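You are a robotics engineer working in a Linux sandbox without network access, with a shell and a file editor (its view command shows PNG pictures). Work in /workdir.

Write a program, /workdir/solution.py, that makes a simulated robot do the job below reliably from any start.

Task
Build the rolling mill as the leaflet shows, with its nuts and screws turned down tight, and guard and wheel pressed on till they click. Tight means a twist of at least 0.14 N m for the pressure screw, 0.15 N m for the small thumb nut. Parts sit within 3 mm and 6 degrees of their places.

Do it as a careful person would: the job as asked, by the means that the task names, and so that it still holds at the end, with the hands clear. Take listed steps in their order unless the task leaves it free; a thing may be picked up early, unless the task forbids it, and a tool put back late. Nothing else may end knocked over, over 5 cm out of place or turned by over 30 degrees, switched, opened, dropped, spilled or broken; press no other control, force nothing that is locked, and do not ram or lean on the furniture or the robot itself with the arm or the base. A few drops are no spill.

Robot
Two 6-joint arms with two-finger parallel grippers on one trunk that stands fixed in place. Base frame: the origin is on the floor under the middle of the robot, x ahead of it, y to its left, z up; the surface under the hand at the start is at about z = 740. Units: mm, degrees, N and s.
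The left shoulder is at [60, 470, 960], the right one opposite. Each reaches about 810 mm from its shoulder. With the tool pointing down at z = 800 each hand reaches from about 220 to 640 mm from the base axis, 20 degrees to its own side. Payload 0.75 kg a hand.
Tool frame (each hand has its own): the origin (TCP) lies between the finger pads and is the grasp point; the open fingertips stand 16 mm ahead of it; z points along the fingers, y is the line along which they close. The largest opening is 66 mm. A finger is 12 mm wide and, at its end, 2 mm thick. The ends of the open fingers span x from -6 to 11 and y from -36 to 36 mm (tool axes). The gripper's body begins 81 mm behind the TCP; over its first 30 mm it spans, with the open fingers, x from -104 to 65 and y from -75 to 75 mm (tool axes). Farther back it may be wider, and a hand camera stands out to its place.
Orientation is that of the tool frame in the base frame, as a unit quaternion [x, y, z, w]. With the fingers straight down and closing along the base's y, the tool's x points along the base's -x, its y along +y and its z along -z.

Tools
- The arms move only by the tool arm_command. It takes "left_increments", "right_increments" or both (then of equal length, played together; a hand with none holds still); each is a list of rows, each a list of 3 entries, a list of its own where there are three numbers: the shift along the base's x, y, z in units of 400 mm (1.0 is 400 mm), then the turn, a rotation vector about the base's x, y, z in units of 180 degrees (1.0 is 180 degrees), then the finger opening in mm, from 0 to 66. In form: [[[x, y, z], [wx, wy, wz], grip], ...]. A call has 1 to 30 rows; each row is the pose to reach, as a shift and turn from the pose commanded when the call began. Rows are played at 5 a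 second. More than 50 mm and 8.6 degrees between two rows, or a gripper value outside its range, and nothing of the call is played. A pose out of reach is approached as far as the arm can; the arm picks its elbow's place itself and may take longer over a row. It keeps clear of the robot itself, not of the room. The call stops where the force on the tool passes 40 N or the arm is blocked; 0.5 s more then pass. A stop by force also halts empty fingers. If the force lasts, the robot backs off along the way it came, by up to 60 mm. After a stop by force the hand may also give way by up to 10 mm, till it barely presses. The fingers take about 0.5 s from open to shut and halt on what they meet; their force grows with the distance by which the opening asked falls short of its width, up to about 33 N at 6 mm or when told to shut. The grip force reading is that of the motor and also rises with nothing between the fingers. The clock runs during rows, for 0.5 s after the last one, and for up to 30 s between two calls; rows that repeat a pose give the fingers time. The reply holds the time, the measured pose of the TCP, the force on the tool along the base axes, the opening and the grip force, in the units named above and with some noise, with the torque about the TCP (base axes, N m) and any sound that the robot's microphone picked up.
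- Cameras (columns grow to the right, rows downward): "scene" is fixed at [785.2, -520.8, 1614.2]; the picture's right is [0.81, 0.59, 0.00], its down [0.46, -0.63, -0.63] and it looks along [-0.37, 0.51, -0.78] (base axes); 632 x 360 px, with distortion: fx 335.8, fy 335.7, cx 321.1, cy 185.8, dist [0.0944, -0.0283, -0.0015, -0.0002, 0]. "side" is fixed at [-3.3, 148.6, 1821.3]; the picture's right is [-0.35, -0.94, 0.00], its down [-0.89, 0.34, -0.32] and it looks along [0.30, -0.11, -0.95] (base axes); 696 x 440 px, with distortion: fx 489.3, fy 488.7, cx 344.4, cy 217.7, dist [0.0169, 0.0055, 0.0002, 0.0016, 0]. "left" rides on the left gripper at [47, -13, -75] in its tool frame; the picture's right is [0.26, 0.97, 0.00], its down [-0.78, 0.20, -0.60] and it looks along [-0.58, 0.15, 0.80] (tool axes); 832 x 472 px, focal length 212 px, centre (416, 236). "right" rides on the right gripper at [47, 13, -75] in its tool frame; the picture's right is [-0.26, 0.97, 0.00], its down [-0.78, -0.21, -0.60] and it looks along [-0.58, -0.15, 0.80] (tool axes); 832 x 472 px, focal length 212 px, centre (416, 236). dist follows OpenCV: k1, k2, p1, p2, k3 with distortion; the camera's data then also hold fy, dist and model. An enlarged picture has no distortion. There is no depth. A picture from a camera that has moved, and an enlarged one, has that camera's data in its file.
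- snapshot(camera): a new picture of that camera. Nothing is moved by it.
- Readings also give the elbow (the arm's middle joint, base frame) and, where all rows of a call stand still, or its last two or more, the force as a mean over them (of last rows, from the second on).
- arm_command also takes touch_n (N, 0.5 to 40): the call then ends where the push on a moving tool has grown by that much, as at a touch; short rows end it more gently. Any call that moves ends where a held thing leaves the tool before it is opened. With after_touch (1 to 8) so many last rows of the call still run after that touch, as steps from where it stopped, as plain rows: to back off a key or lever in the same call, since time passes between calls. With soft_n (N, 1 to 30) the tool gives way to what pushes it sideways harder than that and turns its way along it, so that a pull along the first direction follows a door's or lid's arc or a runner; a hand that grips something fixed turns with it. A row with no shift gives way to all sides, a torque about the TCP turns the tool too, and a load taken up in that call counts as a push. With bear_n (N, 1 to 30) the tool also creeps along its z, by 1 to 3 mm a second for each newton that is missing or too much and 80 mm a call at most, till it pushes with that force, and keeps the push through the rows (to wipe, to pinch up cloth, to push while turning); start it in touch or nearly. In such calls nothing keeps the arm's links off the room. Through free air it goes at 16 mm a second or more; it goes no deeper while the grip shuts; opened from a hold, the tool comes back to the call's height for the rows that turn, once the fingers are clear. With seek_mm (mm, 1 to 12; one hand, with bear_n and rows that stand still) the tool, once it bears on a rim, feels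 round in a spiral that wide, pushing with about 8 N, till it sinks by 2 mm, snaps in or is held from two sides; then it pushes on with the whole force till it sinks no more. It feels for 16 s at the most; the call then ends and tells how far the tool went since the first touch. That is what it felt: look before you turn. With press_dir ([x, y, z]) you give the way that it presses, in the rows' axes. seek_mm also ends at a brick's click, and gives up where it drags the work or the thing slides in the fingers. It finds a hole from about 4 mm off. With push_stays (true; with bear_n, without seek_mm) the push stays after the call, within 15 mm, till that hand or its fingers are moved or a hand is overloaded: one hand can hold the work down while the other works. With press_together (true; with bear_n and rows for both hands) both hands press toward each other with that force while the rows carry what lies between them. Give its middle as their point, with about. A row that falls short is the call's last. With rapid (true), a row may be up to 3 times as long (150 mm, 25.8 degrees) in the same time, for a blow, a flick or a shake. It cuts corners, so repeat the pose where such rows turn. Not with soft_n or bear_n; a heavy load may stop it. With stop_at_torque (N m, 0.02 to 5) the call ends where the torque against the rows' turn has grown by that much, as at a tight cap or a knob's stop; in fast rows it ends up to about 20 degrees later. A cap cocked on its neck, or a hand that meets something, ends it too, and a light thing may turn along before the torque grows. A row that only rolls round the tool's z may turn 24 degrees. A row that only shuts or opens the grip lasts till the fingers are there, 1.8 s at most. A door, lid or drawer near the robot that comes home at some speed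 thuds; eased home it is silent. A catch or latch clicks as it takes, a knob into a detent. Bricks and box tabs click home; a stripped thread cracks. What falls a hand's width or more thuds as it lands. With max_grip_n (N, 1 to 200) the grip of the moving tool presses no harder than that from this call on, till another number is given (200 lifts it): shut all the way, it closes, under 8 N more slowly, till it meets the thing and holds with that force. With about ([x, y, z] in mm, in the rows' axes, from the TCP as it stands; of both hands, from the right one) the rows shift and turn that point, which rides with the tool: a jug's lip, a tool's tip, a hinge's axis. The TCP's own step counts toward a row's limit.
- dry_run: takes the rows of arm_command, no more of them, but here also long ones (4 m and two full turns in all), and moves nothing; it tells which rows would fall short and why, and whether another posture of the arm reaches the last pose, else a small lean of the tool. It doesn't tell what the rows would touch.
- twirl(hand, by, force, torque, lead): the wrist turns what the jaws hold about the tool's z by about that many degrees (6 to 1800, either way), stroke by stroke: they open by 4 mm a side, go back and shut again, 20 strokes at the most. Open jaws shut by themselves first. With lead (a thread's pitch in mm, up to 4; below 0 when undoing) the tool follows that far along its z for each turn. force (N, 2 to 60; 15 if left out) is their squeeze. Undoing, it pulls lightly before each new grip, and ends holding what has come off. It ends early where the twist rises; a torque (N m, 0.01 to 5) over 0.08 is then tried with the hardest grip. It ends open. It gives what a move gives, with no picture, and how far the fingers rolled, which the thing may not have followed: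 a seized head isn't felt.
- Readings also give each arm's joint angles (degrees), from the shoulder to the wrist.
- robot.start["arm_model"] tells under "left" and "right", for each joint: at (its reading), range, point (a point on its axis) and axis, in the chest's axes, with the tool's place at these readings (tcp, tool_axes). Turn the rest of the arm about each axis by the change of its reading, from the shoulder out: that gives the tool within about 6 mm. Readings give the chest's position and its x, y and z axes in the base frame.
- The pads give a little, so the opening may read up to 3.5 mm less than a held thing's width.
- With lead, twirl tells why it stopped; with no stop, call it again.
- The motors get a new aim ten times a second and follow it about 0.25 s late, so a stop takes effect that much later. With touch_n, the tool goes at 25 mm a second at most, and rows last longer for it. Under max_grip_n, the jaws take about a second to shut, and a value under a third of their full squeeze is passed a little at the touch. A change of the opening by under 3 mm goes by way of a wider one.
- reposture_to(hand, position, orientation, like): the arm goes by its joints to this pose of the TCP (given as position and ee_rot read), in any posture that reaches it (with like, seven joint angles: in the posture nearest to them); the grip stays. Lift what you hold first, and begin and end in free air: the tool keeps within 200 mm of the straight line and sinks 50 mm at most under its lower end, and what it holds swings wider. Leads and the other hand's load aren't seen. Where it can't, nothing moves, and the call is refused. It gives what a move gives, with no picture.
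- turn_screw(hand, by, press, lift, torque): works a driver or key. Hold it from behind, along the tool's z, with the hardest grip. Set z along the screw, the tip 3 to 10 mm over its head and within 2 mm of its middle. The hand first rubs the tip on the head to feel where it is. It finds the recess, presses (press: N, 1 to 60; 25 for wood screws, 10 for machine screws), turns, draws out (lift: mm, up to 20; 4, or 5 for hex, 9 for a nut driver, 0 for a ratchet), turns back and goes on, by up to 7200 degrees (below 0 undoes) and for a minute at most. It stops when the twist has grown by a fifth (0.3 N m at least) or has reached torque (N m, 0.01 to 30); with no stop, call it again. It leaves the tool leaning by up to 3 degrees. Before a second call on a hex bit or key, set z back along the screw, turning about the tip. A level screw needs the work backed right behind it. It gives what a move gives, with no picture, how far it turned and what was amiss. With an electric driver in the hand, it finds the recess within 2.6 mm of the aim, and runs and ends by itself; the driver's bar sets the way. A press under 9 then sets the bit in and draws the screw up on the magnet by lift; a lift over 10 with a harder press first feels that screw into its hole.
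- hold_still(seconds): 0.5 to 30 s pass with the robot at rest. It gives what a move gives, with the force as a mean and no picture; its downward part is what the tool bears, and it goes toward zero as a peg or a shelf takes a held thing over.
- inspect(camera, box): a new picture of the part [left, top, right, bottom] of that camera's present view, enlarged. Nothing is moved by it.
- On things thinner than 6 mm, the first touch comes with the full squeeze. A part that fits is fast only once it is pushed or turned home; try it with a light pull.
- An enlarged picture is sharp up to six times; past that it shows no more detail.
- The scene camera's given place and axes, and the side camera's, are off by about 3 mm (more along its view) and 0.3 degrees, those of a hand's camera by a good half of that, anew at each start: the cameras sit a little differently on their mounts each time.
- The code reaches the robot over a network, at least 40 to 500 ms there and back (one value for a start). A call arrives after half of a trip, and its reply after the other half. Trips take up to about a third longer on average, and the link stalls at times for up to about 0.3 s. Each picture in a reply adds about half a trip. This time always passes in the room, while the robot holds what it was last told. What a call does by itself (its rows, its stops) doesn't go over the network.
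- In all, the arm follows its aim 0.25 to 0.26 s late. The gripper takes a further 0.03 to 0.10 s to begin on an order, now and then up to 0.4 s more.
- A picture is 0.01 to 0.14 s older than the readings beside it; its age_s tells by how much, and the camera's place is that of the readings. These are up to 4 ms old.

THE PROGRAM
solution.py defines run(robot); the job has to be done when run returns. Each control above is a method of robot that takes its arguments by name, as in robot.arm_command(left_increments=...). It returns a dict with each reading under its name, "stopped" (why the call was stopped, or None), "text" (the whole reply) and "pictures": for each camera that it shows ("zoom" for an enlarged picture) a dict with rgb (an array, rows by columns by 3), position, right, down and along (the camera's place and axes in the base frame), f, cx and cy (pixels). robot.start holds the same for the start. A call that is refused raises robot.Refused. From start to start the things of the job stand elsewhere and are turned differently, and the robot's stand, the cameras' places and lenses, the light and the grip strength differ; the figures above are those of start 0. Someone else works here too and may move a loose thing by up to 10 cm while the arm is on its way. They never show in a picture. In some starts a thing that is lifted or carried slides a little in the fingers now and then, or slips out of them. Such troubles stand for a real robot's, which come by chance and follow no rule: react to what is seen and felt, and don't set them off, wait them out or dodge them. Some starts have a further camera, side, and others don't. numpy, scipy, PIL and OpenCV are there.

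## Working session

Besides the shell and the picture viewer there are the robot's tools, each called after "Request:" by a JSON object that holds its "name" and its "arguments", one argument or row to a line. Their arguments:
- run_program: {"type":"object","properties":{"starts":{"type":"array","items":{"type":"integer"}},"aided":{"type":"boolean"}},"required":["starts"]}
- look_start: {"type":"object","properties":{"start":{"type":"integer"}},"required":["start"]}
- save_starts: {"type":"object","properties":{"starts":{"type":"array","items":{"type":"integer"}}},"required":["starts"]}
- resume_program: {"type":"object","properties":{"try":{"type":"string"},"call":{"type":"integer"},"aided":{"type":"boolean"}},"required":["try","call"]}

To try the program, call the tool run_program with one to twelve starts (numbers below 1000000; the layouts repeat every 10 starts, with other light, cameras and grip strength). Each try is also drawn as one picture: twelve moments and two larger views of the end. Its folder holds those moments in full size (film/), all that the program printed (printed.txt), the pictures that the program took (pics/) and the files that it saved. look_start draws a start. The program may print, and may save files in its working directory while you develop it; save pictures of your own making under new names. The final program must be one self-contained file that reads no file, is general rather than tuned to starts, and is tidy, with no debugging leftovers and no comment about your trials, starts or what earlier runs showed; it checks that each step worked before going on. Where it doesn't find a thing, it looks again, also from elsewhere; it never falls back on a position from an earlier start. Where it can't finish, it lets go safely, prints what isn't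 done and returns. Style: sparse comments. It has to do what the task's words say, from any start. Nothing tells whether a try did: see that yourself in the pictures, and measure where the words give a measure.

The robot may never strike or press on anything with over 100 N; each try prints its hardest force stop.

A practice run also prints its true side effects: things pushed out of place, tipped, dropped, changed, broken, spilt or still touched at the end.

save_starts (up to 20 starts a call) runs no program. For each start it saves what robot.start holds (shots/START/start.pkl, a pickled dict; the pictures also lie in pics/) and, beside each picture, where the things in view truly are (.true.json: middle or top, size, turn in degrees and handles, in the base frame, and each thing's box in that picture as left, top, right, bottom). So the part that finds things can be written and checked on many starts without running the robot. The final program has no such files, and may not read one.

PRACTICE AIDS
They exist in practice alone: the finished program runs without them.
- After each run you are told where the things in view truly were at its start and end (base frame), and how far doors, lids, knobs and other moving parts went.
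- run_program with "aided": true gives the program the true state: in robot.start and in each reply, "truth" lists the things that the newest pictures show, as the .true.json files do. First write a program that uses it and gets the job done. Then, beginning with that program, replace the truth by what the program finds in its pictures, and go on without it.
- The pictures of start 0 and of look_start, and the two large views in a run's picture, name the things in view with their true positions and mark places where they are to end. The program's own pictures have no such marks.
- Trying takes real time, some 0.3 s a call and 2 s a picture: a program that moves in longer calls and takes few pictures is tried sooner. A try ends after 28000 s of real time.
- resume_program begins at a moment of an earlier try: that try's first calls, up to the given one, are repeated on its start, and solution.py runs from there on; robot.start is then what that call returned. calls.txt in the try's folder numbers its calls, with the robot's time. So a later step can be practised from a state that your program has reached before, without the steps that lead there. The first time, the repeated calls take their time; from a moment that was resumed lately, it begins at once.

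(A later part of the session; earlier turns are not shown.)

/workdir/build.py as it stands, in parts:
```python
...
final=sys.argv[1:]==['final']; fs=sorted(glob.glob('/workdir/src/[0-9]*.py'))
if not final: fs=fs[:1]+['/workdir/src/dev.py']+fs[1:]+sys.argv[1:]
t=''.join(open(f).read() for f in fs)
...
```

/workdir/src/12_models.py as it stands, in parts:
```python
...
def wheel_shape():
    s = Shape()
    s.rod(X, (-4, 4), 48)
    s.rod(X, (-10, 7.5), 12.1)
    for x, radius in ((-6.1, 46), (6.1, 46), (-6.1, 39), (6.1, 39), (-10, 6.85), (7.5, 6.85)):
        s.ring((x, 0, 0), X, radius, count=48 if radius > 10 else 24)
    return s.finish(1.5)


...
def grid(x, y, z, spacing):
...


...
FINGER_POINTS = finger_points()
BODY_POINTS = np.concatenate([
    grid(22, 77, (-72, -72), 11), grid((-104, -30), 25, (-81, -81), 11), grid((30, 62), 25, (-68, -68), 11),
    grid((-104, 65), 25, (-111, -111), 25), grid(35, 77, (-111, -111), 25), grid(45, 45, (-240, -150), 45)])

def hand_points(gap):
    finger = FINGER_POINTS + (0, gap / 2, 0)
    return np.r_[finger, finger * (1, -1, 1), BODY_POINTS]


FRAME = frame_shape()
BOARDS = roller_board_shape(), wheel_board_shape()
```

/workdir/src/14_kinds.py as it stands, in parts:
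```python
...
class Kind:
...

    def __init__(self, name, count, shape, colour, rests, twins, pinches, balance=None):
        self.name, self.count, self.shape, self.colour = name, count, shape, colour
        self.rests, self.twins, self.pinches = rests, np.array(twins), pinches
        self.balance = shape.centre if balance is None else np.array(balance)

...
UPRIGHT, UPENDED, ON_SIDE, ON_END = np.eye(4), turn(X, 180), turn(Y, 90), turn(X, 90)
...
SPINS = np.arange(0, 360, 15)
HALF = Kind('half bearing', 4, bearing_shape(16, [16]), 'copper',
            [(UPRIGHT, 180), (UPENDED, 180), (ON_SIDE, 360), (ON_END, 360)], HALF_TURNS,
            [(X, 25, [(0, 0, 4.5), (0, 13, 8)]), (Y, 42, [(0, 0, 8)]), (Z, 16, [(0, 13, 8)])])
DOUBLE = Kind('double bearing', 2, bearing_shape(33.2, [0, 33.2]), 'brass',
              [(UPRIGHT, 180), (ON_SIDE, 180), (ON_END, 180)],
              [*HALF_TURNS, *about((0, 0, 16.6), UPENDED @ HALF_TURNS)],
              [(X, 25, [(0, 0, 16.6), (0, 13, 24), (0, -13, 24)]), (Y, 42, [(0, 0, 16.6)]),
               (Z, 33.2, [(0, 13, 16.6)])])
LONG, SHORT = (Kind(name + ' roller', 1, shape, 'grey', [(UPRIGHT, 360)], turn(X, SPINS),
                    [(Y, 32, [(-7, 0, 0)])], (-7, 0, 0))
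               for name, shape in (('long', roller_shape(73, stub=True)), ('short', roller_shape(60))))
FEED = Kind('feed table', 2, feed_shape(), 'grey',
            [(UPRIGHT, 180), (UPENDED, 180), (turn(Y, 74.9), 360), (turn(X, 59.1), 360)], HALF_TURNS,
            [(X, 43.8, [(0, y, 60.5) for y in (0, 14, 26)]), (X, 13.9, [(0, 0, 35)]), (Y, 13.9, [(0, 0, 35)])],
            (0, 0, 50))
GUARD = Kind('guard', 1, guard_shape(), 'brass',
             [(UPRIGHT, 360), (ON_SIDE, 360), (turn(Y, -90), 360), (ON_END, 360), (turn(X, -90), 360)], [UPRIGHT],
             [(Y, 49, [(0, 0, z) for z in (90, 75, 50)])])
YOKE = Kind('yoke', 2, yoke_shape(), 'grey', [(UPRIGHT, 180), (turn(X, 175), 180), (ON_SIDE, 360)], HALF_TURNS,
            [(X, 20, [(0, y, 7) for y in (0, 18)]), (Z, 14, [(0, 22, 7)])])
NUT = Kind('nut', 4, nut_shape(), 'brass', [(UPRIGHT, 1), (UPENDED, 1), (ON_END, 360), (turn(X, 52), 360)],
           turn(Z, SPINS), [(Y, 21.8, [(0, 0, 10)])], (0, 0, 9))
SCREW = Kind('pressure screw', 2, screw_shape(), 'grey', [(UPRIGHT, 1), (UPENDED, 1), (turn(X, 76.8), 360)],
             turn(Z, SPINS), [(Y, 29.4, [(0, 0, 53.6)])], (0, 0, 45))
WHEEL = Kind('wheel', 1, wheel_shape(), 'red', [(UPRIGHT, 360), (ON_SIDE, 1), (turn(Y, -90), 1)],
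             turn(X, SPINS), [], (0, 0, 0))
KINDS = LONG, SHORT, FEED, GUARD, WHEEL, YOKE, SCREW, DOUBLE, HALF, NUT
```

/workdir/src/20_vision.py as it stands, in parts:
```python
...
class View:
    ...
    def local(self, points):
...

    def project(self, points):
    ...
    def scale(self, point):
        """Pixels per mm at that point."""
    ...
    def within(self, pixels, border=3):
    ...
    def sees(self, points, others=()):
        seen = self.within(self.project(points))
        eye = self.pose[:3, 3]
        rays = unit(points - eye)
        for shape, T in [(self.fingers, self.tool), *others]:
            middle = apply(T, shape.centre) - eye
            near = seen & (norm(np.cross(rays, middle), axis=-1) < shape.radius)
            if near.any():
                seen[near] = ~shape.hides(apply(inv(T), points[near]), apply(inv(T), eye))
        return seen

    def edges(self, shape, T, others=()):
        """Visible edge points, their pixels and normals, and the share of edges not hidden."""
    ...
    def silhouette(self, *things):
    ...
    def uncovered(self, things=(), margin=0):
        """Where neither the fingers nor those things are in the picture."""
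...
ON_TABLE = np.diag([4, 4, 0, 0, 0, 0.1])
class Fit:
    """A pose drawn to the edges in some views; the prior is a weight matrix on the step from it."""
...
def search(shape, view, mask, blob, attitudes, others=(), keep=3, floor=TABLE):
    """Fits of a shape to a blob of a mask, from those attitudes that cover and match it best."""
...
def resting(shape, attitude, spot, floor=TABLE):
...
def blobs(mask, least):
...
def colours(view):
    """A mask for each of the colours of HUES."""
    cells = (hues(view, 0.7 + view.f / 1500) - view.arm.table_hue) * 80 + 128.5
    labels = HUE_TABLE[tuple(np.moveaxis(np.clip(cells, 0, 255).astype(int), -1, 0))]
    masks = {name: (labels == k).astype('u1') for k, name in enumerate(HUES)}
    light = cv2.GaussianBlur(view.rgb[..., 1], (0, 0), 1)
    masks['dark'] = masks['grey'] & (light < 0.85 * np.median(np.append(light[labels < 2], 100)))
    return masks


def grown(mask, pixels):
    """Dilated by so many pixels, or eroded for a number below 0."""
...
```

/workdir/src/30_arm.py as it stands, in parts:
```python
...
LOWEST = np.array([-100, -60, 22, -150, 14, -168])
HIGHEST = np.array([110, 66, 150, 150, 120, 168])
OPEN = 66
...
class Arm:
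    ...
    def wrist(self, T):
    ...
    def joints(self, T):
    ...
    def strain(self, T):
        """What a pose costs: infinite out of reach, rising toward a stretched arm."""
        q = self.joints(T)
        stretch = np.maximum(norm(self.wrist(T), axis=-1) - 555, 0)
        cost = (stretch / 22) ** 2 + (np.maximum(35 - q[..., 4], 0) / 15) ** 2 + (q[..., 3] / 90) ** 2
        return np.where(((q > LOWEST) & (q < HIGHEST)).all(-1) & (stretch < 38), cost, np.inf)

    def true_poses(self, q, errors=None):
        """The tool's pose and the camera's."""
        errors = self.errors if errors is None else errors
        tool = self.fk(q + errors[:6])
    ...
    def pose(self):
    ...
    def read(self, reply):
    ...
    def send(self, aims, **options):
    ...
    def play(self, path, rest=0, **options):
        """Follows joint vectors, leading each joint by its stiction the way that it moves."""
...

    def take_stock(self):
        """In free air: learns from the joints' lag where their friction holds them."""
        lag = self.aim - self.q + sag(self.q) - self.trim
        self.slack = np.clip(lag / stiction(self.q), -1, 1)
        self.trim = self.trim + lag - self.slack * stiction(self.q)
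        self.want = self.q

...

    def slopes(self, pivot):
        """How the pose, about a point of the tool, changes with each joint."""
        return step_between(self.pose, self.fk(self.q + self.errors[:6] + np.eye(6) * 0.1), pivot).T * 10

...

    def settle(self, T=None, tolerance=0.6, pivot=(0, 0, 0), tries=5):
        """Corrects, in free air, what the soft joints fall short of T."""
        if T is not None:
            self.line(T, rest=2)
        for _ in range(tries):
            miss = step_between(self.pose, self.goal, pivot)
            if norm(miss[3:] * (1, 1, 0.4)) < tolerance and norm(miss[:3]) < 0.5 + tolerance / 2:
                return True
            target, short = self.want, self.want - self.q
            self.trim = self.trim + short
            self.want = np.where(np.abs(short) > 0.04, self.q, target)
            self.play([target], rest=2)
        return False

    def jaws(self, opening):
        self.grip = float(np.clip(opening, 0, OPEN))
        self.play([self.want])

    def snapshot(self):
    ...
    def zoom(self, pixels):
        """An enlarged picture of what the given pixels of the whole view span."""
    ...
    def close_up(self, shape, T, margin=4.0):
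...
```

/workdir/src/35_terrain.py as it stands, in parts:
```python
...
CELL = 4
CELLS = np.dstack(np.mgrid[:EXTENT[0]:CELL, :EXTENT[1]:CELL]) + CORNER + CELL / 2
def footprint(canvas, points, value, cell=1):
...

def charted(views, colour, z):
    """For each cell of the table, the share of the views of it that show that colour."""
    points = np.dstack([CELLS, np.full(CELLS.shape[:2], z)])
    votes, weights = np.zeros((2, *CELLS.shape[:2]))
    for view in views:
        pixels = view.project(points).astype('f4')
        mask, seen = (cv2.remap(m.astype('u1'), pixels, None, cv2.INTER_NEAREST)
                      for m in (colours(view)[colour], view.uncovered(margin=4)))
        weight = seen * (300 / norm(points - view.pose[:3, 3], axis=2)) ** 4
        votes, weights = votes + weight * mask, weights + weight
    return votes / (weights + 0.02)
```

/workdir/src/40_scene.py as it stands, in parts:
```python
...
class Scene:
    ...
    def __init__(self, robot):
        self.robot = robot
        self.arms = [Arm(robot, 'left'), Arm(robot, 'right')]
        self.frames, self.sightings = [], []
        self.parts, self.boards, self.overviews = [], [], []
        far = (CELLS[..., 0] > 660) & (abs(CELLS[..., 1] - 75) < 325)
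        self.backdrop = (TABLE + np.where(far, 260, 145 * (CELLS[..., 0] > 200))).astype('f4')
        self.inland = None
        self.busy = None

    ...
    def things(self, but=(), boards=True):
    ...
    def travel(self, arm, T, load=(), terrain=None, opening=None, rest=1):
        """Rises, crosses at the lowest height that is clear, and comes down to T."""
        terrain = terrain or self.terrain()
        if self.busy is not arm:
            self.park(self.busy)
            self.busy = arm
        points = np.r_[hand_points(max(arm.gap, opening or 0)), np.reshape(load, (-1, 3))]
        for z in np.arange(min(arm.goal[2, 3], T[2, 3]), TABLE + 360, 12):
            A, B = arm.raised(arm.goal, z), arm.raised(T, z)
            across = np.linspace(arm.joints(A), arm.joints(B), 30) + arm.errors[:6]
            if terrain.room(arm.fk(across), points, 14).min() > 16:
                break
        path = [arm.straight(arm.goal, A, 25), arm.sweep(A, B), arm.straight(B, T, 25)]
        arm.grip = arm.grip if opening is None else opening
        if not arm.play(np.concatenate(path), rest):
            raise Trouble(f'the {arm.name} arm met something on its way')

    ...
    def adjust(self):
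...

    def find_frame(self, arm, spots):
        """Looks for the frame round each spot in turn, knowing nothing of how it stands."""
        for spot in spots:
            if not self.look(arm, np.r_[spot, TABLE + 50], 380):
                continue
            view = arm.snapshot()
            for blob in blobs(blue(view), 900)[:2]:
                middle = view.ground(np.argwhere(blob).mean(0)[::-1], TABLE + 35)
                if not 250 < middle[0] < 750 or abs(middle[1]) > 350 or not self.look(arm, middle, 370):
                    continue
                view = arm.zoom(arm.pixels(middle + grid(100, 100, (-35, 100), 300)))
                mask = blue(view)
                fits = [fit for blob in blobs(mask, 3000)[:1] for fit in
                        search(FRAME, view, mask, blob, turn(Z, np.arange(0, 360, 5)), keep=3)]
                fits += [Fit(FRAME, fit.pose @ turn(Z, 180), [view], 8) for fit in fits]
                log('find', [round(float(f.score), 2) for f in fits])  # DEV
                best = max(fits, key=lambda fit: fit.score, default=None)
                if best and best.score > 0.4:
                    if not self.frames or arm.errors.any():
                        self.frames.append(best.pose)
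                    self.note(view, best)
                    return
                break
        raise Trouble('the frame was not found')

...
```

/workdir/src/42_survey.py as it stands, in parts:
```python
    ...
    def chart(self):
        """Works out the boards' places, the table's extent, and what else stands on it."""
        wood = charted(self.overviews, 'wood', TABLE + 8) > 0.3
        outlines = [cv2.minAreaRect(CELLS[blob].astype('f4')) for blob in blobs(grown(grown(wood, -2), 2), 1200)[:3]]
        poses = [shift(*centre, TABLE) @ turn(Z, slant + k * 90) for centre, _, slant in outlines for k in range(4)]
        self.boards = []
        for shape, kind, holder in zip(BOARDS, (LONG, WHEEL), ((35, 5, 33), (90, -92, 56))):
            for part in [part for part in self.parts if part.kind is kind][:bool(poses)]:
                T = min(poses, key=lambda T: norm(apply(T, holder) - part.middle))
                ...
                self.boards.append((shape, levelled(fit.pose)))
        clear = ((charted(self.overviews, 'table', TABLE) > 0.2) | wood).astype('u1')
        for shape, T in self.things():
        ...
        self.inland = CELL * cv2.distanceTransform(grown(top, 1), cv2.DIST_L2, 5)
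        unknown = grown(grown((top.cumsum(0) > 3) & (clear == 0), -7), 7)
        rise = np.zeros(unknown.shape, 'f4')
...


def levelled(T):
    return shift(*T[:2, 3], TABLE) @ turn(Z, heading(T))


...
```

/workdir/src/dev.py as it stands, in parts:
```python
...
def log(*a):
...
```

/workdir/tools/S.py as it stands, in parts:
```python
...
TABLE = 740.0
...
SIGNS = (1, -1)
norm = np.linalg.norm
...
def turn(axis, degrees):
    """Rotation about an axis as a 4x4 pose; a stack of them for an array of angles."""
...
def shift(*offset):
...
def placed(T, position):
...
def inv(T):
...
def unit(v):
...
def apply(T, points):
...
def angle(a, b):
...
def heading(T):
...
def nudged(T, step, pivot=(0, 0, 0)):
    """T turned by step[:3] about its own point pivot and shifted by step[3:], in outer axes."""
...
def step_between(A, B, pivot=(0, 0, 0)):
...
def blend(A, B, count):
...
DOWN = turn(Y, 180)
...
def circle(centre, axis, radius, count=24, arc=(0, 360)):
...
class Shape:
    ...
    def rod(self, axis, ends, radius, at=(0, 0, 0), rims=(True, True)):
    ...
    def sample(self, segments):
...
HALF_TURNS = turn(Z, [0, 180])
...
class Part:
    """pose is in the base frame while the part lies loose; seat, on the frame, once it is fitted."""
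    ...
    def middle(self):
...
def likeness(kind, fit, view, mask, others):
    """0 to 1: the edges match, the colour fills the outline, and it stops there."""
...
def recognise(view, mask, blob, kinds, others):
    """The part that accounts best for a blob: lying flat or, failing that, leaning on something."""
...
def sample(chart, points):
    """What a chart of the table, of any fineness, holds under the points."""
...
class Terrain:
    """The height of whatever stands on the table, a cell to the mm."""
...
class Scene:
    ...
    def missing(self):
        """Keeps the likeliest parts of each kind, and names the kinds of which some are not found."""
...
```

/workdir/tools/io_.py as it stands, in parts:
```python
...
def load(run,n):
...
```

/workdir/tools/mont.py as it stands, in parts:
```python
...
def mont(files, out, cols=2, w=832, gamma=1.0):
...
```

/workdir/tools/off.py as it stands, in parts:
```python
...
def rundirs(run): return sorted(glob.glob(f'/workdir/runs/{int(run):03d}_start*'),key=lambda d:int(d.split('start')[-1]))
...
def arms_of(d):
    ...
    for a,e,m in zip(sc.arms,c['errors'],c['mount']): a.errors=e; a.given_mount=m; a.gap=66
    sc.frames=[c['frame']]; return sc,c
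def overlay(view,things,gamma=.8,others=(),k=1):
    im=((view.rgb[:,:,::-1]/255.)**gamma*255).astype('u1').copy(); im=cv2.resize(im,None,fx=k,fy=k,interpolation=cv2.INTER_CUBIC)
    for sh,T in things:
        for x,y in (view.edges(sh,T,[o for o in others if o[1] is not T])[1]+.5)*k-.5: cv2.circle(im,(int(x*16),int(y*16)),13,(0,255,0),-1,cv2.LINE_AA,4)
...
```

```bash
cd /workdir; python3 - <<'E'
p='/workdir/src/40_scene.py'; t=open(p).read()
t=t.replace("def find_frame(self, arm, spots):","def find_frame(self, arm, spots, moved=True):").replace("if not self.frames or arm.errors.any():","if moved:")
open(p,'w').write(t)
p='/workdir/tools/off.py'; t=open(p).read()
t=t.replace("    sc.frames=[c['frame']]; return sc,c","""    sc.frames=[c['frame']]
    if '/015_' in d:
        sc.sightings=[(s[0],0,*s[2:]) for s in c['sight']]; sc.adjust(); sc.adjust()
    return sc,c""")
open(p,'w').write(t)
p='/workdir/src/35_terrain.py'; t=open(p).read()
t=t[:t.index('def charted')]+'''def charted(views, masks, z):
    """For each cell of the table, the share of the views of it in which it lies in the mask."""
    points = np.dstack([CELLS, np.full(CELLS.shape[:2], z)])
    votes, weights = np.zeros((2, *CELLS.shape[:2]))
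    for view, mask in zip(views, masks):
        pixels = view.project(points).astype('f4')
        mask, seen = (cv2.remap(m.astype('u1'), pixels, None, cv2.INTER_NEAREST)
                      for m in (mask, view.uncovered(margin=4)))
        weight = seen * (300 / norm(points - view.pose[:3, 3], axis=2)) ** 4
        votes, weights = votes + weight * mask, weights + weight
    return votes / (weights + 0.01)
'''
open(p,'w').write(t)
p='/workdir/src/42_survey.py'; t=open(p).read()
t=t.replace("""        wood = charted(self.overviews, 'wood', TABLE + 8) > 0.3
""","""        masks = [colours(view) for view in self.overviews]
        wood = charted(self.overviews, [m['wood'] for m in masks], TABLE + 8) > 0.3
""")
t=t.replace(t[t.index("        clear = ((charted"):t.index("        self.inland =")],"""        bare = [grown(grown(m['table'], -1), 1) | ~view.uncovered(self.things(), 3)
                for view, m in zip(self.overviews, masks)]
        clear = blobs(grown(grown(charted(self.overviews, bare, TABLE) > 0.45, -2), 2), 1)[0]
        top = np.zeros(clear.shape, 'u1')
        footprint(top, CELLS[clear], 1, CELL)
""")
t=t.replace("(clear == 0)","~clear")
open(p,'w').write(t)
p='/workdir/src/20_vision.py'; t=open(p).read()
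t=t.replace("""    masks['dark'] = masks['grey'] & (light < 0.85 * np.median(np.append(light[labels < 2], 100)))
""","""    usual = np.median(np.append(light[labels < 2], 100))
    masks['dark'] = masks['grey'] & (light < 0.85 * usual)
""")
open(p,'w').write(t)
E
python3 build.py mains/m4.py; export OMP_NUM_THREADS=1; (python3 tools/sv.py 0 1 2 3 4 > /tmp/a.txt &  python3 tools/sv.py 5 6 7 8 9 > /tmp/b.txt; wait); cat /tmp/a.txt /tmp/b.txt; python3 - <<'E'
import sys; sys.path.insert(0,'/workdir/tools')
from mont import mont
mont([f'/workdir/pics/ter{n}.png' for n in range(10)],'/workdir/pics/m.png',4,420)
E
```

```text
1340 lines
0 36s long [0.51] short[0.54] feed [0.85, 0.85] guard[0.7] wheel[0.58] yoke!![0.77, 0.76, 0.4] press[0.8, 0.78] doubl[0.89, 0.68] half [0.87, 0.84, 0.8, 0.65] nut[0.87, 0.85, 0.83, 0.71] maxerr [14. 15. 15.]
1 36s long [0.57] short[0.55] feed [0.86, 0.81] guard[0.9] wheel[0.57] yoke[0.8, 0.78] press[0.7, 0.69] doubl[0.9, 0.86] half [0.91, 0.85, 0.72, 0.63] nut[0.87, 0.84, 0.82, 0.64] maxerr [ 9.  9. 11.]
2 38s long [0.53] short[0.54] feed !![0.9, 0.83, 0.48] guard[0.74] wheel[0.59] yoke[0.85, 0.69] press!![0.68] doubl[0.87, 0.81] half [0.89, 0.84, 0.84, 0.65] nut[0.91, 0.9, 0.8, 0.67] maxerr [ 8.  9. 10.]
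3 39s long [0.52] short[0.61] feed [0.81, 0.77] guard[0.92] wheel[0.57] yoke[0.71, 0.67] press[0.65, 0.62] doubl[0.86, 0.86] half [0.83, 0.81, 0.79, 0.74] nut[0.85, 0.85, 0.85, 0.74] maxerr [ 8. 10. 11.]
4 43s long [0.55] short[0.61] feed [0.81, 0.74] guard[0.74] wheel[0.58] yoke[0.74, 0.7] press[0.77, 0.68] doubl[0.86, 0.85] half [0.86, 0.79, 0.79, 0.68] nut[0.88, 0.85, 0.85, 0.84] maxerr [10. 11. 12.]
5 39s long [0.53] short[0.58] feed [0.85, 0.82] guard[0.91] wheel[0.4] yoke[0.82, 0.76] press[0.73, 0.71] doubl[0.88, 0.85] half [0.79, 0.79, 0.66, 0.65] nut[0.91, 0.86, 0.83, 0.83] maxerr [ 8.  8. 11.]
6 35s long [0.54] short[0.63] feed [0.87, 0.86] guard[0.6] wheel[0.57] yoke[0.73, 0.7] press!![0.74] doubl[0.86, 0.82] half [0.84, 0.82, 0.8, 0.73] nut[0.87, 0.86, 0.84, 0.83] maxerr [  9.  12. 396.]
7 42s long [0.52] short[0.56] feed [0.84, 0.83] guard[0.85] wheel[0.55] yoke[0.79, 0.76] press[0.73, 0.66] doubl[0.93, 0.82] half [0.83, 0.82, 0.78, 0.77] nut[0.83, 0.83, 0.81, 0.65] maxerr [10. 11. 12.]
8 43s long [0.51] short[0.53] feed [0.84, 0.84] guard[0.79] wheel[0.59] yoke!![0.78, 0.72, 0.43] press[0.78, 0.59] doubl[0.88, 0.87] half [0.88, 0.83, 0.74, 0.68] nut[0.85, 0.76, 0.64, 0.41] maxerr [12. 12. 89.]
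9 37s long [0.48] short[0.55] feed [0.6, 0.6] guard[0.81] wheel[0.54] yoke[0.75, 0.75] press[0.67, 0.63] doubl[0.87, 0.6] half [0.84, 0.82, 0.72, 0.65] nut[0.94, 0.91, 0.84, 0.6] maxerr [7. 7. 8.]
```

View /workdir/pics/m.png

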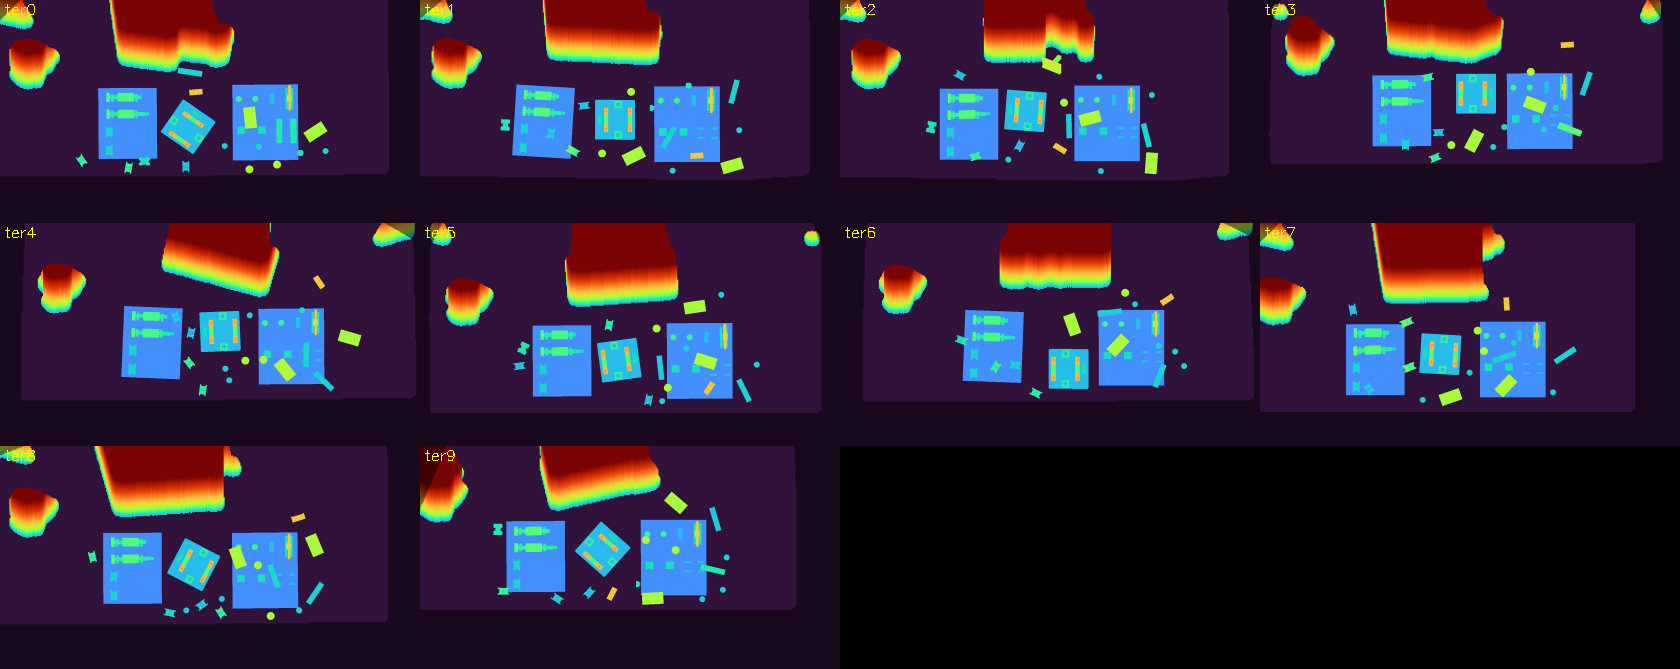

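```bash
cd /workdir
cat > src/50_plan.py <<'E'


# ---------------------------------------------------------------- planning

class Seat:
    """A part's place on the frame. It goes in along way: over travel, the last entry of it guided."""

    def __init__(self, kind, pose, travel, entry, early=0, way=-Z):
        self.kind, self.pose, self.way = kind, pose, way
        self.travel, self.entry, self.early = travel, entry, early

    def short(self, distance):
        return shift(-self.way * distance) @ self.pose


CHEEKS = 45.5, -45.5
STEPS = [[Seat(HALF, shift(x, 0, 44), 70, 70, early=18) for x in CHEEKS],
         [Seat(LONG, shift(0, 0, 60), 71, 14)],
         [Seat(DOUBLE, shift(x, 0, 60), 54, 54, early=12) for x in CHEEKS],
         [Seat(SHORT, shift(0, 0, 93.2), 38, 14)],
         [Seat(HALF, shift(x, 0, 109.2) @ UPENDED, 21, 21, early=12) for x in CHEEKS],
         [Seat(FEED, shift(0, 58 * side, 16), 20, 20) for side in SIGNS],
         [Seat(GUARD, shift(-72, 0, 16), 96, 10)],
         [Seat(YOKE, shift(x, 0, 114), 27, 27, early=8) for x in CHEEKS],
         [Seat(NUT, shift(x, 34 * side, 128), 13, 13) for x in CHEEKS for side in SIGNS],
         [Seat(SCREW, shift(x, 0, 109.2), 22.3, 22.3) for x in CHEEKS],
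         [Seat(WHEEL, shift(83, 0, 60), 15, 15, way=-X)]]

TRANSFER = 7.0
# How much wider than the part the jaws open, the margin that they then keep, and the cost of it.
LEEWAYS = (12, 4, 0.0), (8, 2, 1.5), (5, 1, 4.0)


def crowding(terrain, tools, width):
    """The cost of what stands round each tool pose, and how far the jaws may open there."""
    cost, opening, left = np.full(len(tools), np.inf), np.zeros(len(tools)), np.arange(len(tools))
    left = left[terrain.room(tools, BODY_POINTS, 5) > 4]
    tight = 2.0 * (terrain.room(tools[left], BODY_POINTS, 12) < 10)
    for spare, margin, price in LEEWAYS[::-1]:
        gap = min(width + spare, OPEN)
        fits = terrain.room(tools[left], finger_skin(gap), margin) > 0.6 + margin / 3
        left, tight = left[fits], tight[fits]
        cost[left], opening[left] = price + tight, gap
    return cost, opening


class Holds:
    """For each grasp of a part at some pose: what it costs an arm, and the best of its twin tool poses."""

    def __init__(self, arm, kind, pose, terrain, back=40 * Z, early=0, every=1):
        grasps, widths, _ = (column[::every] for column in kind.grasps)
        tools = pose @ kind.twins[:, None] @ grasps
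        cost = np.where(tools[..., 2, 2] < -0.5, 0, np.inf)
        for offset in (0 * back, back):
            able = cost < np.inf
            cost[able] = np.maximum(cost[able], arm.strain(shift(offset) @ tools[able]))
        if len(cost) > 4:
            cost[cost > np.sort(cost, 0)[7]] = np.inf
        room, opening, short = np.full(cost.shape, np.inf), np.zeros(cost.shape), np.zeros(cost.shape)
        for width, distance in itertools.product(np.unique(widths), np.linspace(0, early, early // 3 + 1)):
            able = np.nonzero((cost < np.inf) & (widths == width) & (room > distance / 4))
            price, gap = crowding(terrain, shift(unit(back) * distance) @ tools[able], width)
            better = price + distance / 4 < room[able]
            at = tuple(index[better] for index in able)
            room[at], opening[at], short[at] = price[better] + distance / 4, gap[better], distance
        best = np.argmin(cost + room, 0), np.arange(len(grasps))
        self.arm, self.pose, self.twin = arm, pose, kind.twins[best[0]]
        self.cost, self.tool, self.opening, self.early = (cost + room)[best], tools[best], opening[best], short[best]


class Planner:
    def __init__(self, scene):
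        self.scene = scene

    def at_seat(self, arm, seat, terrain, frame=None, every=1):
        frame = self.scene.frame if frame is None else frame
        back = -frame[:3, :3] @ seat.way * (seat.travel + 20)
        grasps = seat.kind.grasps[0][::every]
        if seat.kind in (NUT, SCREW):
            holds = Holds(arm, seat.kind, frame @ seat.short(seat.entry), terrain, 20 * Z, 0, every)
            holds.cost[grasps[:, 2, 2] > -0.999] = np.inf
            return holds
        return Holds(arm, seat.kind, frame @ seat.pose, terrain, back, seat.early, every)

    def free_spots(self, kind, terrain, avoid=None):
        """A few places on the bare table, spread over the ground that the arms reach."""
        points = CELLS[::3, ::3].reshape(-1, 2)
        radius = kind.shape.radius
        room = sum((terrain.height(points, int(radius) + margin) < TABLE + height).astype(int)
                   for margin, height in ((3, 1), (10, 1), (25, 20), (45, 50), (75, 90)))
        able = ((terrain.height(points, int(radius) + 3) < TABLE + 1)
                & (sample(self.scene.inland, points) > radius + 20))
        if avoid is not None:
            able &= ~avoid(points)
        points, room = points[able], room[able]
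        reach = np.transpose([norm(points - arm.shoulder[:2], axis=1) for arm in self.scene.arms])
        wishes = (520, 520), (470, 630), (630, 470), (545, 620), (620, 545), (440, 1100), (1100, 440)
        picks = {np.argmin((np.maximum(reach - wish, 0) ** 2).sum(1) / 900 - 2 * room
                           + np.abs(reach - 450).min(1) / 100) for wish in wishes if len(points)}
        return points[sorted(picks)]

    def stops(self, kind, terrain, avoid=None):
        """Poses in which a part can be set down on its way."""
        return [resting(kind.shape, turn(Z, yaw) @ rest, spot)
                for spot in self.free_spots(kind, terrain, avoid)
                for rest, yaws in kind.rests[:kind.steady] for yaw in range(0, yaws, 30)]

    def route(self, part, seat):
        """The cost of taking a part to its seat, the arm for the first leg, and where that leg ends."""
        kind, arms, terrain = part.kind, self.scene.arms, self.scene.terrain([part])
        poor = kind.grasps[2]
        direct = [(np.min(Holds(arm, kind, part.pose, terrain).cost + poor
                          + self.at_seat(arm, seat, terrain).cost), arm, seat) for arm in arms]
        best = min(direct, key=lambda route: route[0])
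        stops = self.stops(kind, terrain) if best[0] > TRANSFER + 4 else []
        if not stops:
            return best
        every = len(poor) // 350 * 2 + 1
        poor = poor[::every]
        start = np.array([Holds(arm, kind, part.pose, terrain, every=every).cost + poor for arm in arms])
        end = np.array([self.at_seat(arm, seat, terrain, every=every).cost + poor for arm in arms])
        halts = np.array([[Holds(arm, kind, T, terrain, every=every).cost for arm in arms] for T in stops])
        to_go = (halts + end).min((1, 2)) + TRANSFER
        onward = (halts + to_go[:, None, None]).min(0) + poor
        to_go = np.minimum(to_go, (halts + onward).min((1, 2)) + TRANSFER)
        totals = (halts + start).min(2) + to_go[:, None]
        stop, arm = np.unravel_index(totals.argmin(), totals.shape)
        return (totals.min(), arms[arm], stops[stop]) if totals.min() < best[0] else best
E
python3 - <<'E'
p='/workdir/src/12_models.py'; t=open(p).read()
t=t.replace('''def hand_points(gap):
    finger = FINGER_POINTS + (0, gap / 2, 0)
    return np.r_[finger, finger * (1, -1, 1), BODY_POINTS]
''','''def finger_skin(gap):
    finger = FINGER_POINTS + (0, gap / 2, 0)
    return np.r_[finger, finger * (1, -1, 1)]


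def hand_points(gap):
    return np.r_[finger_skin(gap), BODY_POINTS]
''')
open(p,'w').write(t)
p='/workdir/src/14_kinds.py'; t=open(p).read()
t=t.replace("pinches, balance=None):","pinches, balance=None, steady=4):").replace("        self.rests, self.twins, self.pinches = rests, np.array(twins), pinches\n","        self.rests, self.steady, self.twins, self.pinches = rests, steady, np.array(twins), pinches\n")
t=t.replace("            (0, 0, 50))","            (0, 0, 50), steady=2)").replace("(0, 0, 10)])], (0, 0, 9))","(0, 0, 10)])], (0, 0, 9), steady=3)").replace("(0, 0, 53.6)])], (0, 0, 45))","(0, 0, 53.6)])], (0, 0, 45), steady=2)")
t=t.replace("turn(X, SPINS), [], (0, 0, 0))","turn(X, SPINS), [(X, 12.2, [(0, 0, 30)])], (0, 0, 0), steady=0)")
open(p,'w').write(t)
p='/workdir/src/30_arm.py'; t=open(p).read()
t=t.replace('''        q = self.joints(T)
        stretch = np.maximum(norm(self.wrist(T), axis=-1) - 555, 0)
        cost = (stretch / 22) ** 2 + (np.maximum(35 - q[..., 4], 0) / 15) ** 2 + (q[..., 3] / 90) ** 2
        return np.where(((q > LOWEST) & (q < HIGHEST)).all(-1) & (stretch < 38), cost, np.inf)
''','''        stretch = np.maximum(norm(self.wrist(T), axis=-1) - 555, 0)
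        near = stretch < 38
        q, cost = self.joints(T[near]), np.full(near.shape, np.inf)
        bent = (np.maximum(35 - q[:, 4], 0) / 15) ** 2 + (q[:, 3] / 90) ** 2 + (q[:, 5] / 150) ** 4
        cost[near] = np.where(((q > LOWEST) & (q < HIGHEST)).all(1), (stretch[near] / 22) ** 2 + bent, np.inf)
        return cost
''')
open(p,'w').write(t)
p='/workdir/tools/off.py'; t=open(p).read()
t+='''def scene_of(n):
    sc,c=arms_of(rundirs(15)[n]); s=pickle.load(open(f'/workdir/tools/scene{n}.pkl','rb'))
    v=types.SimpleNamespace(pose=shift(400,0,1050))
    sc.parts=[Part(KINDS[k],T,q,v) for k,T,q in s['parts']]; sc.boards=[(BOARDS[k],T) for k,T in s['boards']]; sc.backdrop,sc.inland=s['backdrop'],s['inland']; sc.missing(); return sc
'''
open(p,'w').write(t)
E
cat > tools/pl.py <<'E'
from off import *
import time
np.set_printoptions(linewidth=200,suppress=True,precision=1)
n=int(sys.argv[1]); sc=scene_of(n); pl=Planner(sc)
if len(sys.argv)>2: sc.frames=[shift(*map(float,sys.argv[2:4]),TABLE)@turn(Z,heading(sc.frame))]
for step in STEPS:
    for seat in step:
        t=time.time(); ps=[p for p in sc.parts if p.kind is seat.kind and p.seat is None]
        if not ps: continue
        ps.sort(key=lambda p:-(p.pose[2,2]*seat.pose[2,2])); p=ps[0]
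        ter=sc.terrain([p]); o=[]
        for arm in sc.arms:
            h=pl.at_seat(arm,seat,ter); c=h.cost+seat.kind.grasps[2]; k=c.argmin(); hp=Holds(arm,p.kind,p.pose,ter)
            o.append(f"{arm.name[0]} pick {hp.cost.min():.1f} seat {c[k]:.1f} n{np.isfinite(c).sum()} tilt {angle(h.tool[k][:3,2],-Z):.0f} e{h.early[k]:.0f} w{seat.kind.grasps[1][k]:.0f}")
        c,arm,to=pl.route(p,seat)
        print(f'{seat.kind.name[:8]:8}',p.middle.round().astype(int),*o,'=>',f'{c:.1f}',arm.name[0],'seat' if to is seat else to[:2,3].round(),f'{time.time()-t:.1f}s')
        p.seat=seat.pose
E
python3 build.py mains/m4.py; python3 tools/pl.py 6
```

```text
1474 lines
half bea [408 132 757] l pick 0.0 seat 1.4 n138 tilt 40 e0 w25 r pick inf seat 1.4 n153 tilt 40 e0 w25 => 2.8 l seat 0.7s
half bea [504 337 758] l pick 0.1 seat inf n0 tilt 90 e0 w25 r pick inf seat 1.6 n153 tilt 40 e0 w25 => 11.7 l [374.  42.] 0.9s
long rol [516 214 765] l pick 0.0 seat inf n0 tilt 180 e0 w32 r pick inf seat 2.8 n40 tilt 0 e0 w32 => inf l seat 2.3s
double b [402 206 763] l pick 0.0 seat 1.2 n532 tilt 20 e0 w25 r pick inf seat 0.9 n616 tilt 10 e0 w25 => 1.3 l seat 1.1s
double b [301  53 760] l pick 0.0 seat inf n0 tilt 90 e0 w25 r pick 2.0 seat 0.9 n612 tilt 0 e0 w25 => 4.8 r seat 0.5s
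short ro [580 226 765] l pick 0.0 seat 1.9 n38 tilt 31 e0 w32 r pick inf seat 0.8 n74 tilt 15 e0 w32 => 2.5 l seat 0.3s
half bea [451 287 754] l pick 0.0 seat 4.1 n118 tilt 20 e9 w25 r pick inf seat 3.6 n130 tilt 10 e9 w25 => 4.2 l seat 0.2s
half bea [378 291 755] l pick 0.0 seat inf n0 tilt 90 e0 w25 r pick inf seat 3.5 n122 tilt 0 e9 w25 => 12.6 l [318.  42.] 1.1s
feed tab [563 -85 778] l pick inf seat 1.3 n191 tilt 30 e0 w44 r pick 0.0 seat 1.2 n221 tilt 20 e0 w44 => 1.3 r seat 0.5s
feed tab [ 484 -260  779] l pick inf seat inf n0 tilt 90 e0 w44 r pick 0.0 seat 2.4 n20 tilt 10 e0 w44 => 2.5 r seat 0.1s
guard    [ 659 -446  795] l pick inf seat inf n0 tilt 180 e0 w49 r pick 0.1 seat 1.6 n179 tilt 40 e0 w49 => 2.0 r seat 0.3s
yoke     [ 610 -228  755] l pick inf seat 0.8 n182 tilt 30 e0 w20 r pick 1.1 seat 0.6 n212 tilt 20 e0 w20 => 2.7 r seat 0.3s
yoke     [ 367 -418  754] l pick inf seat inf n0 tilt 90 e0 w20 r pick 0.0 seat 0.8 n209 tilt 0 e0 w20 => inf l seat 0.6s
nut      [ 641 -324  753] l pick inf seat 3.8 n6 tilt 0 e0 w22 r pick 0.0 seat 1.6 n10 tilt 0 e0 w22 => 10.3 r [ 498. -534.] 1.4s
nut      [ 405 -511  754] l pick inf seat inf n0 tilt 180 e0 w22 r pick 0.0 seat inf n0 tilt 180 e0 w22 => inf l seat 1.4s
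nut      [ 460 -477  754] l pick inf seat inf n0 tilt 180 e0 w22 r pick 0.0 seat 1.3 n10 tilt 0 e0 w22 => 1.3 r seat 0.3s
nut      [ 482 -414  756] l pick inf seat inf n0 tilt 180 e0 w22 r pick 0.0 seat 1.3 n10 tilt 0 e0 w22 => 2.6 r seat 0.2s
pressure [ 685 -287  775] l pick inf seat inf n0 tilt 180 e0 w29 r pick 0.0 seat inf n0 tilt 180 e0 w29 => inf l seat 0.6sTraceback (most recent call last):
  File "/workdir/tools/pl.py", line 13, in <module>
    h=pl.at_seat(arm,seat,ter); c=h.cost+seat.kind.grasps[2]; k=c.argmin(); hp=Holds(arm,p.kind,p.pose,ter)
  File "/workdir/tools/S.py", line 1401, in at_seat
    grasps = seat.kind.grasps[0][::every]
             ~~~~~~~~~~~~~~~~^^^
IndexError: list index out of range
```

```bash
cd /workdir; python3 - <<'E'
p='/workdir/src/30_arm.py'; t=open(p).read()
t=t.replace(t[t.index("    def take_stock"):t.index("    def slopes")],'')
t=t.replace(t[t.index("    def settle"):t.index("    def jaws")],'''    def steer(self, way, pivot):
        """Trims, in free air, for what the soft joints fall short by; sideways with the light wrist."""
        slopes, across = self.slopes(pivot)[3:], np.eye(3) - np.outer(way, way)
        short = self.want - self.q
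        change = short * (0.35, 0.35, 0.35, 0, 0, 0.7)
        sideways = across @ slopes[:, 3:5]
        change[3:5] = 0.7 * np.linalg.solve(sideways.T @ sideways + np.eye(2), sideways.T @ slopes @ (short - change))
        self.trim = self.trim + change

    def creep(self, T, way, pivot=(0, 0, 0), stride=5.0):
        """Goes to T in short strides, steering before each."""
        for pose in blend(self.goal, T, int(norm(step_between(self.goal, T)[3:]) / stride) + 1):
            self.steer(way, pivot)
            if not self.play([self.joints(pose)], rest=1):
                return False
            log('    creep', step_between(self.goal, self.pose, pivot), self.force)  # DEV
        return True

''')
t=t.replace('''        self.grip = float(np.clip(opening, 0, OPEN))
        self.play([self.want])
''','''        self.grip = float(np.clip(opening, 0, OPEN))
        self.send([self.aim])
''')
open(p,'w').write(t)
p='/workdir/src/12_models.py'; t=open(p).read()
t=t.replace('''    s.rod(X, (-10, 7.5), 12.1)
''','''    s.rod(X, (-10, 7.5), 12.1)
    for a in range(0, 360, 30):
        s.solids.append(np.concatenate([circle((x, 0, 0), X, radius, 2, (a, a + 30))
                                        for x in (-6, 6) for radius in (40, 46)]))
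''')
open(p,'w').write(t)
p='/workdir/src/20_vision.py'; t=open(p).read()
t=t.replace("        seen = self.within(self.project(points))\n","        seen = self.within(self.project(points)) & (self.local(points)[:, 2] > 25)\n")
open(p,'w').write(t)
p='/workdir/src/40_scene.py'; t=open(p).read()
t=t.replace('''        arm.grip = arm.grip if opening is None else opening
''','''        arm.grip, arm.trim = arm.grip if opening is None else opening, np.zeros(6)
''')
open(p,'w').write(t)
p='/workdir/src/42_survey.py'; t=open(p).read()
t=t.replace('''        """Works out the boards' places, the table's extent, and what else stands on it."""
''','''        """Works out the boards' places, the table's extent, and what else stands on it."""
        self.missing()
''')
t=t.replace('''

def levelled(T):''','''
    def floor(self, points):
        """The height of the table, or of a board, under each point."""
        heights = np.full(len(points), TABLE)
        for shape, T in self.boards:
            heights[(abs(apply(inv(T), points)[:, :2]) < shape.solids[0].max(0)[:2]).all(1)] += 8.6
        return heights

    def bedded(self, part):
        """A part's pose without the few mm by which it seems to float or to sink into its floor."""
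        corners = apply(part.pose, part.kind.shape.corners)
        gap = (corners[:, 2] - self.floor(corners)).min()
        return shift(0, 0, -gap if abs(gap) < 6 else 0) @ part.pose

    def examine(self, arm, part, reach=12):
        """Measures a loose part anew from where the hand is; False if it is not there."""
        kind, others = part.kind, self.things(but=[part], boards=False)
        view = arm.close_up(kind.shape, part.pose, reach)
        mask, outline = colours(view)[kind.colour], view.silhouette(part.thing)
        blob = (grown(outline, reach * view.scale(part.middle) / 3) & mask & view.uncovered(others)) > 0
        if blob.sum() < 50:
            return False
        lowest = apply(part.pose, kind.shape.corners)[:, 2].min()
        fits = search(kind.shape, view, mask, blob, [placed(part.pose, 0)], others, 1, lowest)
        fits.append(Fit(kind.shape, part.pose, [view], reach / 2, others))
        fit = max(fits, key=lambda fit: likeness(kind, fit, view, mask, others))
        seen = Part(kind, fit.pose, likeness(kind, fit, view, mask, others), view)
        if seen.quality < 0.58:
            again = recognise(view, mask, blob, [kind], others)
            seen = again if again and again.quality > 1.1 * seen.quality else seen
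        log('  examine', kind.name, seen.quality, np.array(getattr(fit, 'info', 0)), step_between(part.pose, seen.pose, kind.shape.centre))  # DEV
        show(view, [seen.thing], others)  # DEV
        if seen.quality < 0.33:
            return False
        part.pose, part.spread, part.quality = seen.pose, seen.spread, max(seen.quality, 0.6)
        return True

    def sight_frame(self, arm, focus, load=(), reach=6):
        """The frame's pose as this hand's camera has it, with most weight on the given points of it."""
        others = self.things(but=[FRAME], boards=False) + list(load)
        views = [arm.snapshot(), arm.zoom(arm.pixels(apply(self.frame, focus)))]
        fit = Fit(FRAME, self.frame, views[:1], reach, others, ON_TABLE)
        fit = Fit(FRAME, fit.pose, views, 1.5, others, ON_TABLE)
        log('  frame', fit.score, fit.seen, step_between(self.frame, fit.pose, np.mean(focus, 0)))  # DEV
        [show(view, [(FRAME, fit.pose)] + list(load), others) for view in views]  # DEV
        return fit


def levelled(T):''')
open(p,'w').write(t)
t=open('/workdir/src/dev.py').read()
t+='''_SHOWN = [0]
def show(view, things, others=()):
    im = ((view.rgb[:, :, ::-1] / 255.) ** .75 * 255).astype('u1').copy()
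    for (sh, T), colour in zip(things, ((0, 255, 0), (255, 0, 255), (0, 255, 255)) * 9):
        for x, y in view.edges(sh, T, [o for o in others if o[1] is not T])[1]: cv2.circle(im, (int(x * 16), int(y * 16)), 13, colour, -1, cv2.LINE_AA, 4)
    _SHOWN[0] += 1; cv2.imwrite(f'o{_SHOWN[0]:03d}.jpg', im, [1, 88]); log(f'    [o{_SHOWN[0]:03d}]')
'''
open('/workdir/src/dev.py','w').write(t)
E
cat > src/55_haul.py <<'E'

    def frame_cost(self, frames):
        """How awkward the work is with the frame at each of these poses."""
        def least(point, attitudes, prices):
            tools = frames[:, None] @ shift(point) @ np.concatenate([attitudes @ T for T in HALF_TURNS])
            costs = [arm.strain(tools).min(1) + price for arm, price in zip(self.scene.arms, prices)]
            return np.minimum(np.min(costs, 0), 60)

        upright = DOWN @ turn(Z, [0, 90])
        across = turn(X, np.arange(-30, 31, 15)) @ DOWN
        along = across @ turn(Z, 90)
        cost = 2 * least((-7, 0, 140), across[1:4], (0, 15))
        cost += least((98, 0, 60), turn(X, [-50, -35, 35, 50]) @ shift(0, 0, 55) @ along[2], (40, 0))
        for x in CHEEKS:
            cost += 2 * least((x, 0, 140), along[1:4], (0, 6)) + least((x, 0, 205), upright, (4, 0))
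            cost += sum(least((x, 34 * side, 172), upright, (4, 0)) for side in SIGNS)
        return cost

    def haul(self):
        """The best pull on one of the frame's sockets: its arm, grasp and the frame's poses on the way."""
        scene, loose = self.scene, [part for part in self.scene.parts if part.seat is None]
        fixed = Terrain(scene.backdrop, scene.boards)
        options = []
        for side, slant in itertools.product(SIGNS, range(-75, 76, 5)):
            hitch = np.array([0, 58.0 * side, 0])
            way = apply(turn(Z, slant) @ placed(scene.frame, 0), unit(hitch))
            frames = trailed(scene.frame, hitch, way, 32, 10.0)
            rims = apply(frames, FRAME_RIM)
            free = (fixed.height(rims, 9).max(1) < TABLE + 1) & (sample(scene.inland, apply(frames, FRAME_RIM * 0.85)).min(1) > 0)
            frames = frames[:np.argmin(np.r_[True, free[2:], False]) + 1]
            in_way = np.array([in_the_way(part, frames, side) for part in loose]).reshape(-1, len(frames))
            cost = (self.frame_cost(frames) + (TRANSFER * np.maximum.accumulate(in_way, 1)).sum(0)
                    + np.arange(len(frames)) / 10)
            for arm, grasp in itertools.product(scene.arms, socket_grasps(side)):
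                strain = arm.strain(shift(way * 25) @ frames @ grasp).clip(arm.strain(frames @ grasp))
                total = cost + np.maximum.accumulate(strain)
                k = total.argmin()
                options.append((total[k], arm, grasp, frames[:k + 1], list(itertools.compress(loose, in_way[:, :k + 1].any(1)))))
        cost, *haul = min(options, key=lambda option: option[0])
        log('haul', cost, 'stay', self.frame_cost(scene.frame[None]), haul[0].name, haul[2][-1][:2, 3], heading(haul[2][-1]), [p.kind.name for p in haul[3]])  # DEV
        return haul if cost + 4 < self.frame_cost(scene.frame[None])[0] else None


FRAME_RIM = np.concatenate([grid((-88, 64), (y, y), (0, 0), 12) for y in (-76, 76)]
                           + [grid((x, x), 76, (0, 0), 12) for x in (-88, 64)])


def socket_grasps(side):
    return [shift(0, 59 * side, 25) @ turn(X, -slant * side) @ DOWN @ turn(Z, spin) @ shift(0, 0, -10)
            for slant, spin in ((35, 90), (35, -90), (45, 90 * side))]


def trailed(frame, hitch, way, count, stride):
    """The poses of a frame that is pulled along a straight line, swinging in behind its hitch."""
    frames = [frame]
    for _ in range(count):
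        arm = frames[-1][:3, :3] @ (hitch - (-8, 0, 0))
        swerve = np.degrees(stride * np.cross(arm, way)[2] / (arm @ arm + 58 ** 2))
        frames.append(nudged(frames[-1], np.r_[0, 0, swerve, way * stride], hitch))
    return np.array(frames)


def in_the_way(part, frames, side):
    """For each pose of the frame, whether it or the hand that pulls it comes too near a part."""
    x, y, z = np.moveaxis(apply(inv(frames) @ part.pose, part.kind.shape.corners[::3]), -1, 0)
    ahead = y * side - 76
    hand = (ahead > 0) & (abs(x) < 45 + 0.7 * np.minimum(ahead, 70)) & (z > 0.3 * ahead - 3) & (ahead < 230)
    return (((abs(x + 12) < 90) & (abs(y) < 90) & (np.arange(len(frames)) > 0)[:, None]) | hand).any(1)
E
cat > tools/hl.py <<'E'
from off import *
import time
np.set_printoptions(linewidth=200,suppress=True,precision=1)
S.log=print
for n in range(10):
    S.log=lambda *a:None; sc=scene_of(n); pl=Planner(sc); t=time.time(); S.log=lambda *a:print(n,sc.frame[:2,3],round(heading(sc.frame)),*[round(float(x),1) if isinstance(x,float) else x for x in a],end=' ')
    h=pl.haul(); print(f'{time.time()-t:.1f}s')
E
python3 build.py mains/m4.py; python3 tools/hl.py
```

```text
1582 lines
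0 [457.2  89.4] 145 haul 48.5 stay [312.5] right [367.5  74.2] 113.9 ['pressure screw', 'half bearing', 'nut'] 0.5s
1 [494.   44.9] -90 haul 29.2 stay [427.1] left [346.2  20.6] -88.5 ['feed table', 'pressure screw'] 0.5s
2 [526.9  80.9] -94 haul 38.5 stay [426.6] left [346.6  76.7] -96.7 ['half bearing', 'nut'] 0.5s
3 [593.9 -11.4] 90 haul 55.0 stay [760.2] right [394.6   8.3] 92.4 ['feed table', 'pressure screw', 'nut'] 0.5s
4 [537.4 -50.8] -88 haul 48.4 stay [614.4] right [357.1 -52.9] -97.9 ['pressure screw', 'double bearing', 'nut', 'nut'] 0.5s
5 [425.7  52.3] 98 haul 19.6 stay [235.3] left [311.1  20.1] 112.9 ['half bearing'] 0.5s
6 [394.1 -59.7] 90 haul 20.2 stay [163.8] left [344.9 -51.6] 89.0 [] 0.5s
7 [449.6 100.4] -93 haul 38.6 stay [136.7] left [314.1  49.5] -77.0 ['feed table', 'nut', 'nut'] 0.5s
8 [492.6  51.1] -118 haul 43.0 stay [308.4] left [348.2  60.3] -101.2 ['half bearing', 'half bearing', 'nut'] 0.5s
9 [547.7 111.3] 138 haul 96.0 stay [439.9] right [400.  110.9] 98.4 ['feed table', 'guard', 'half bearing', 'nut'] 0.5s
```

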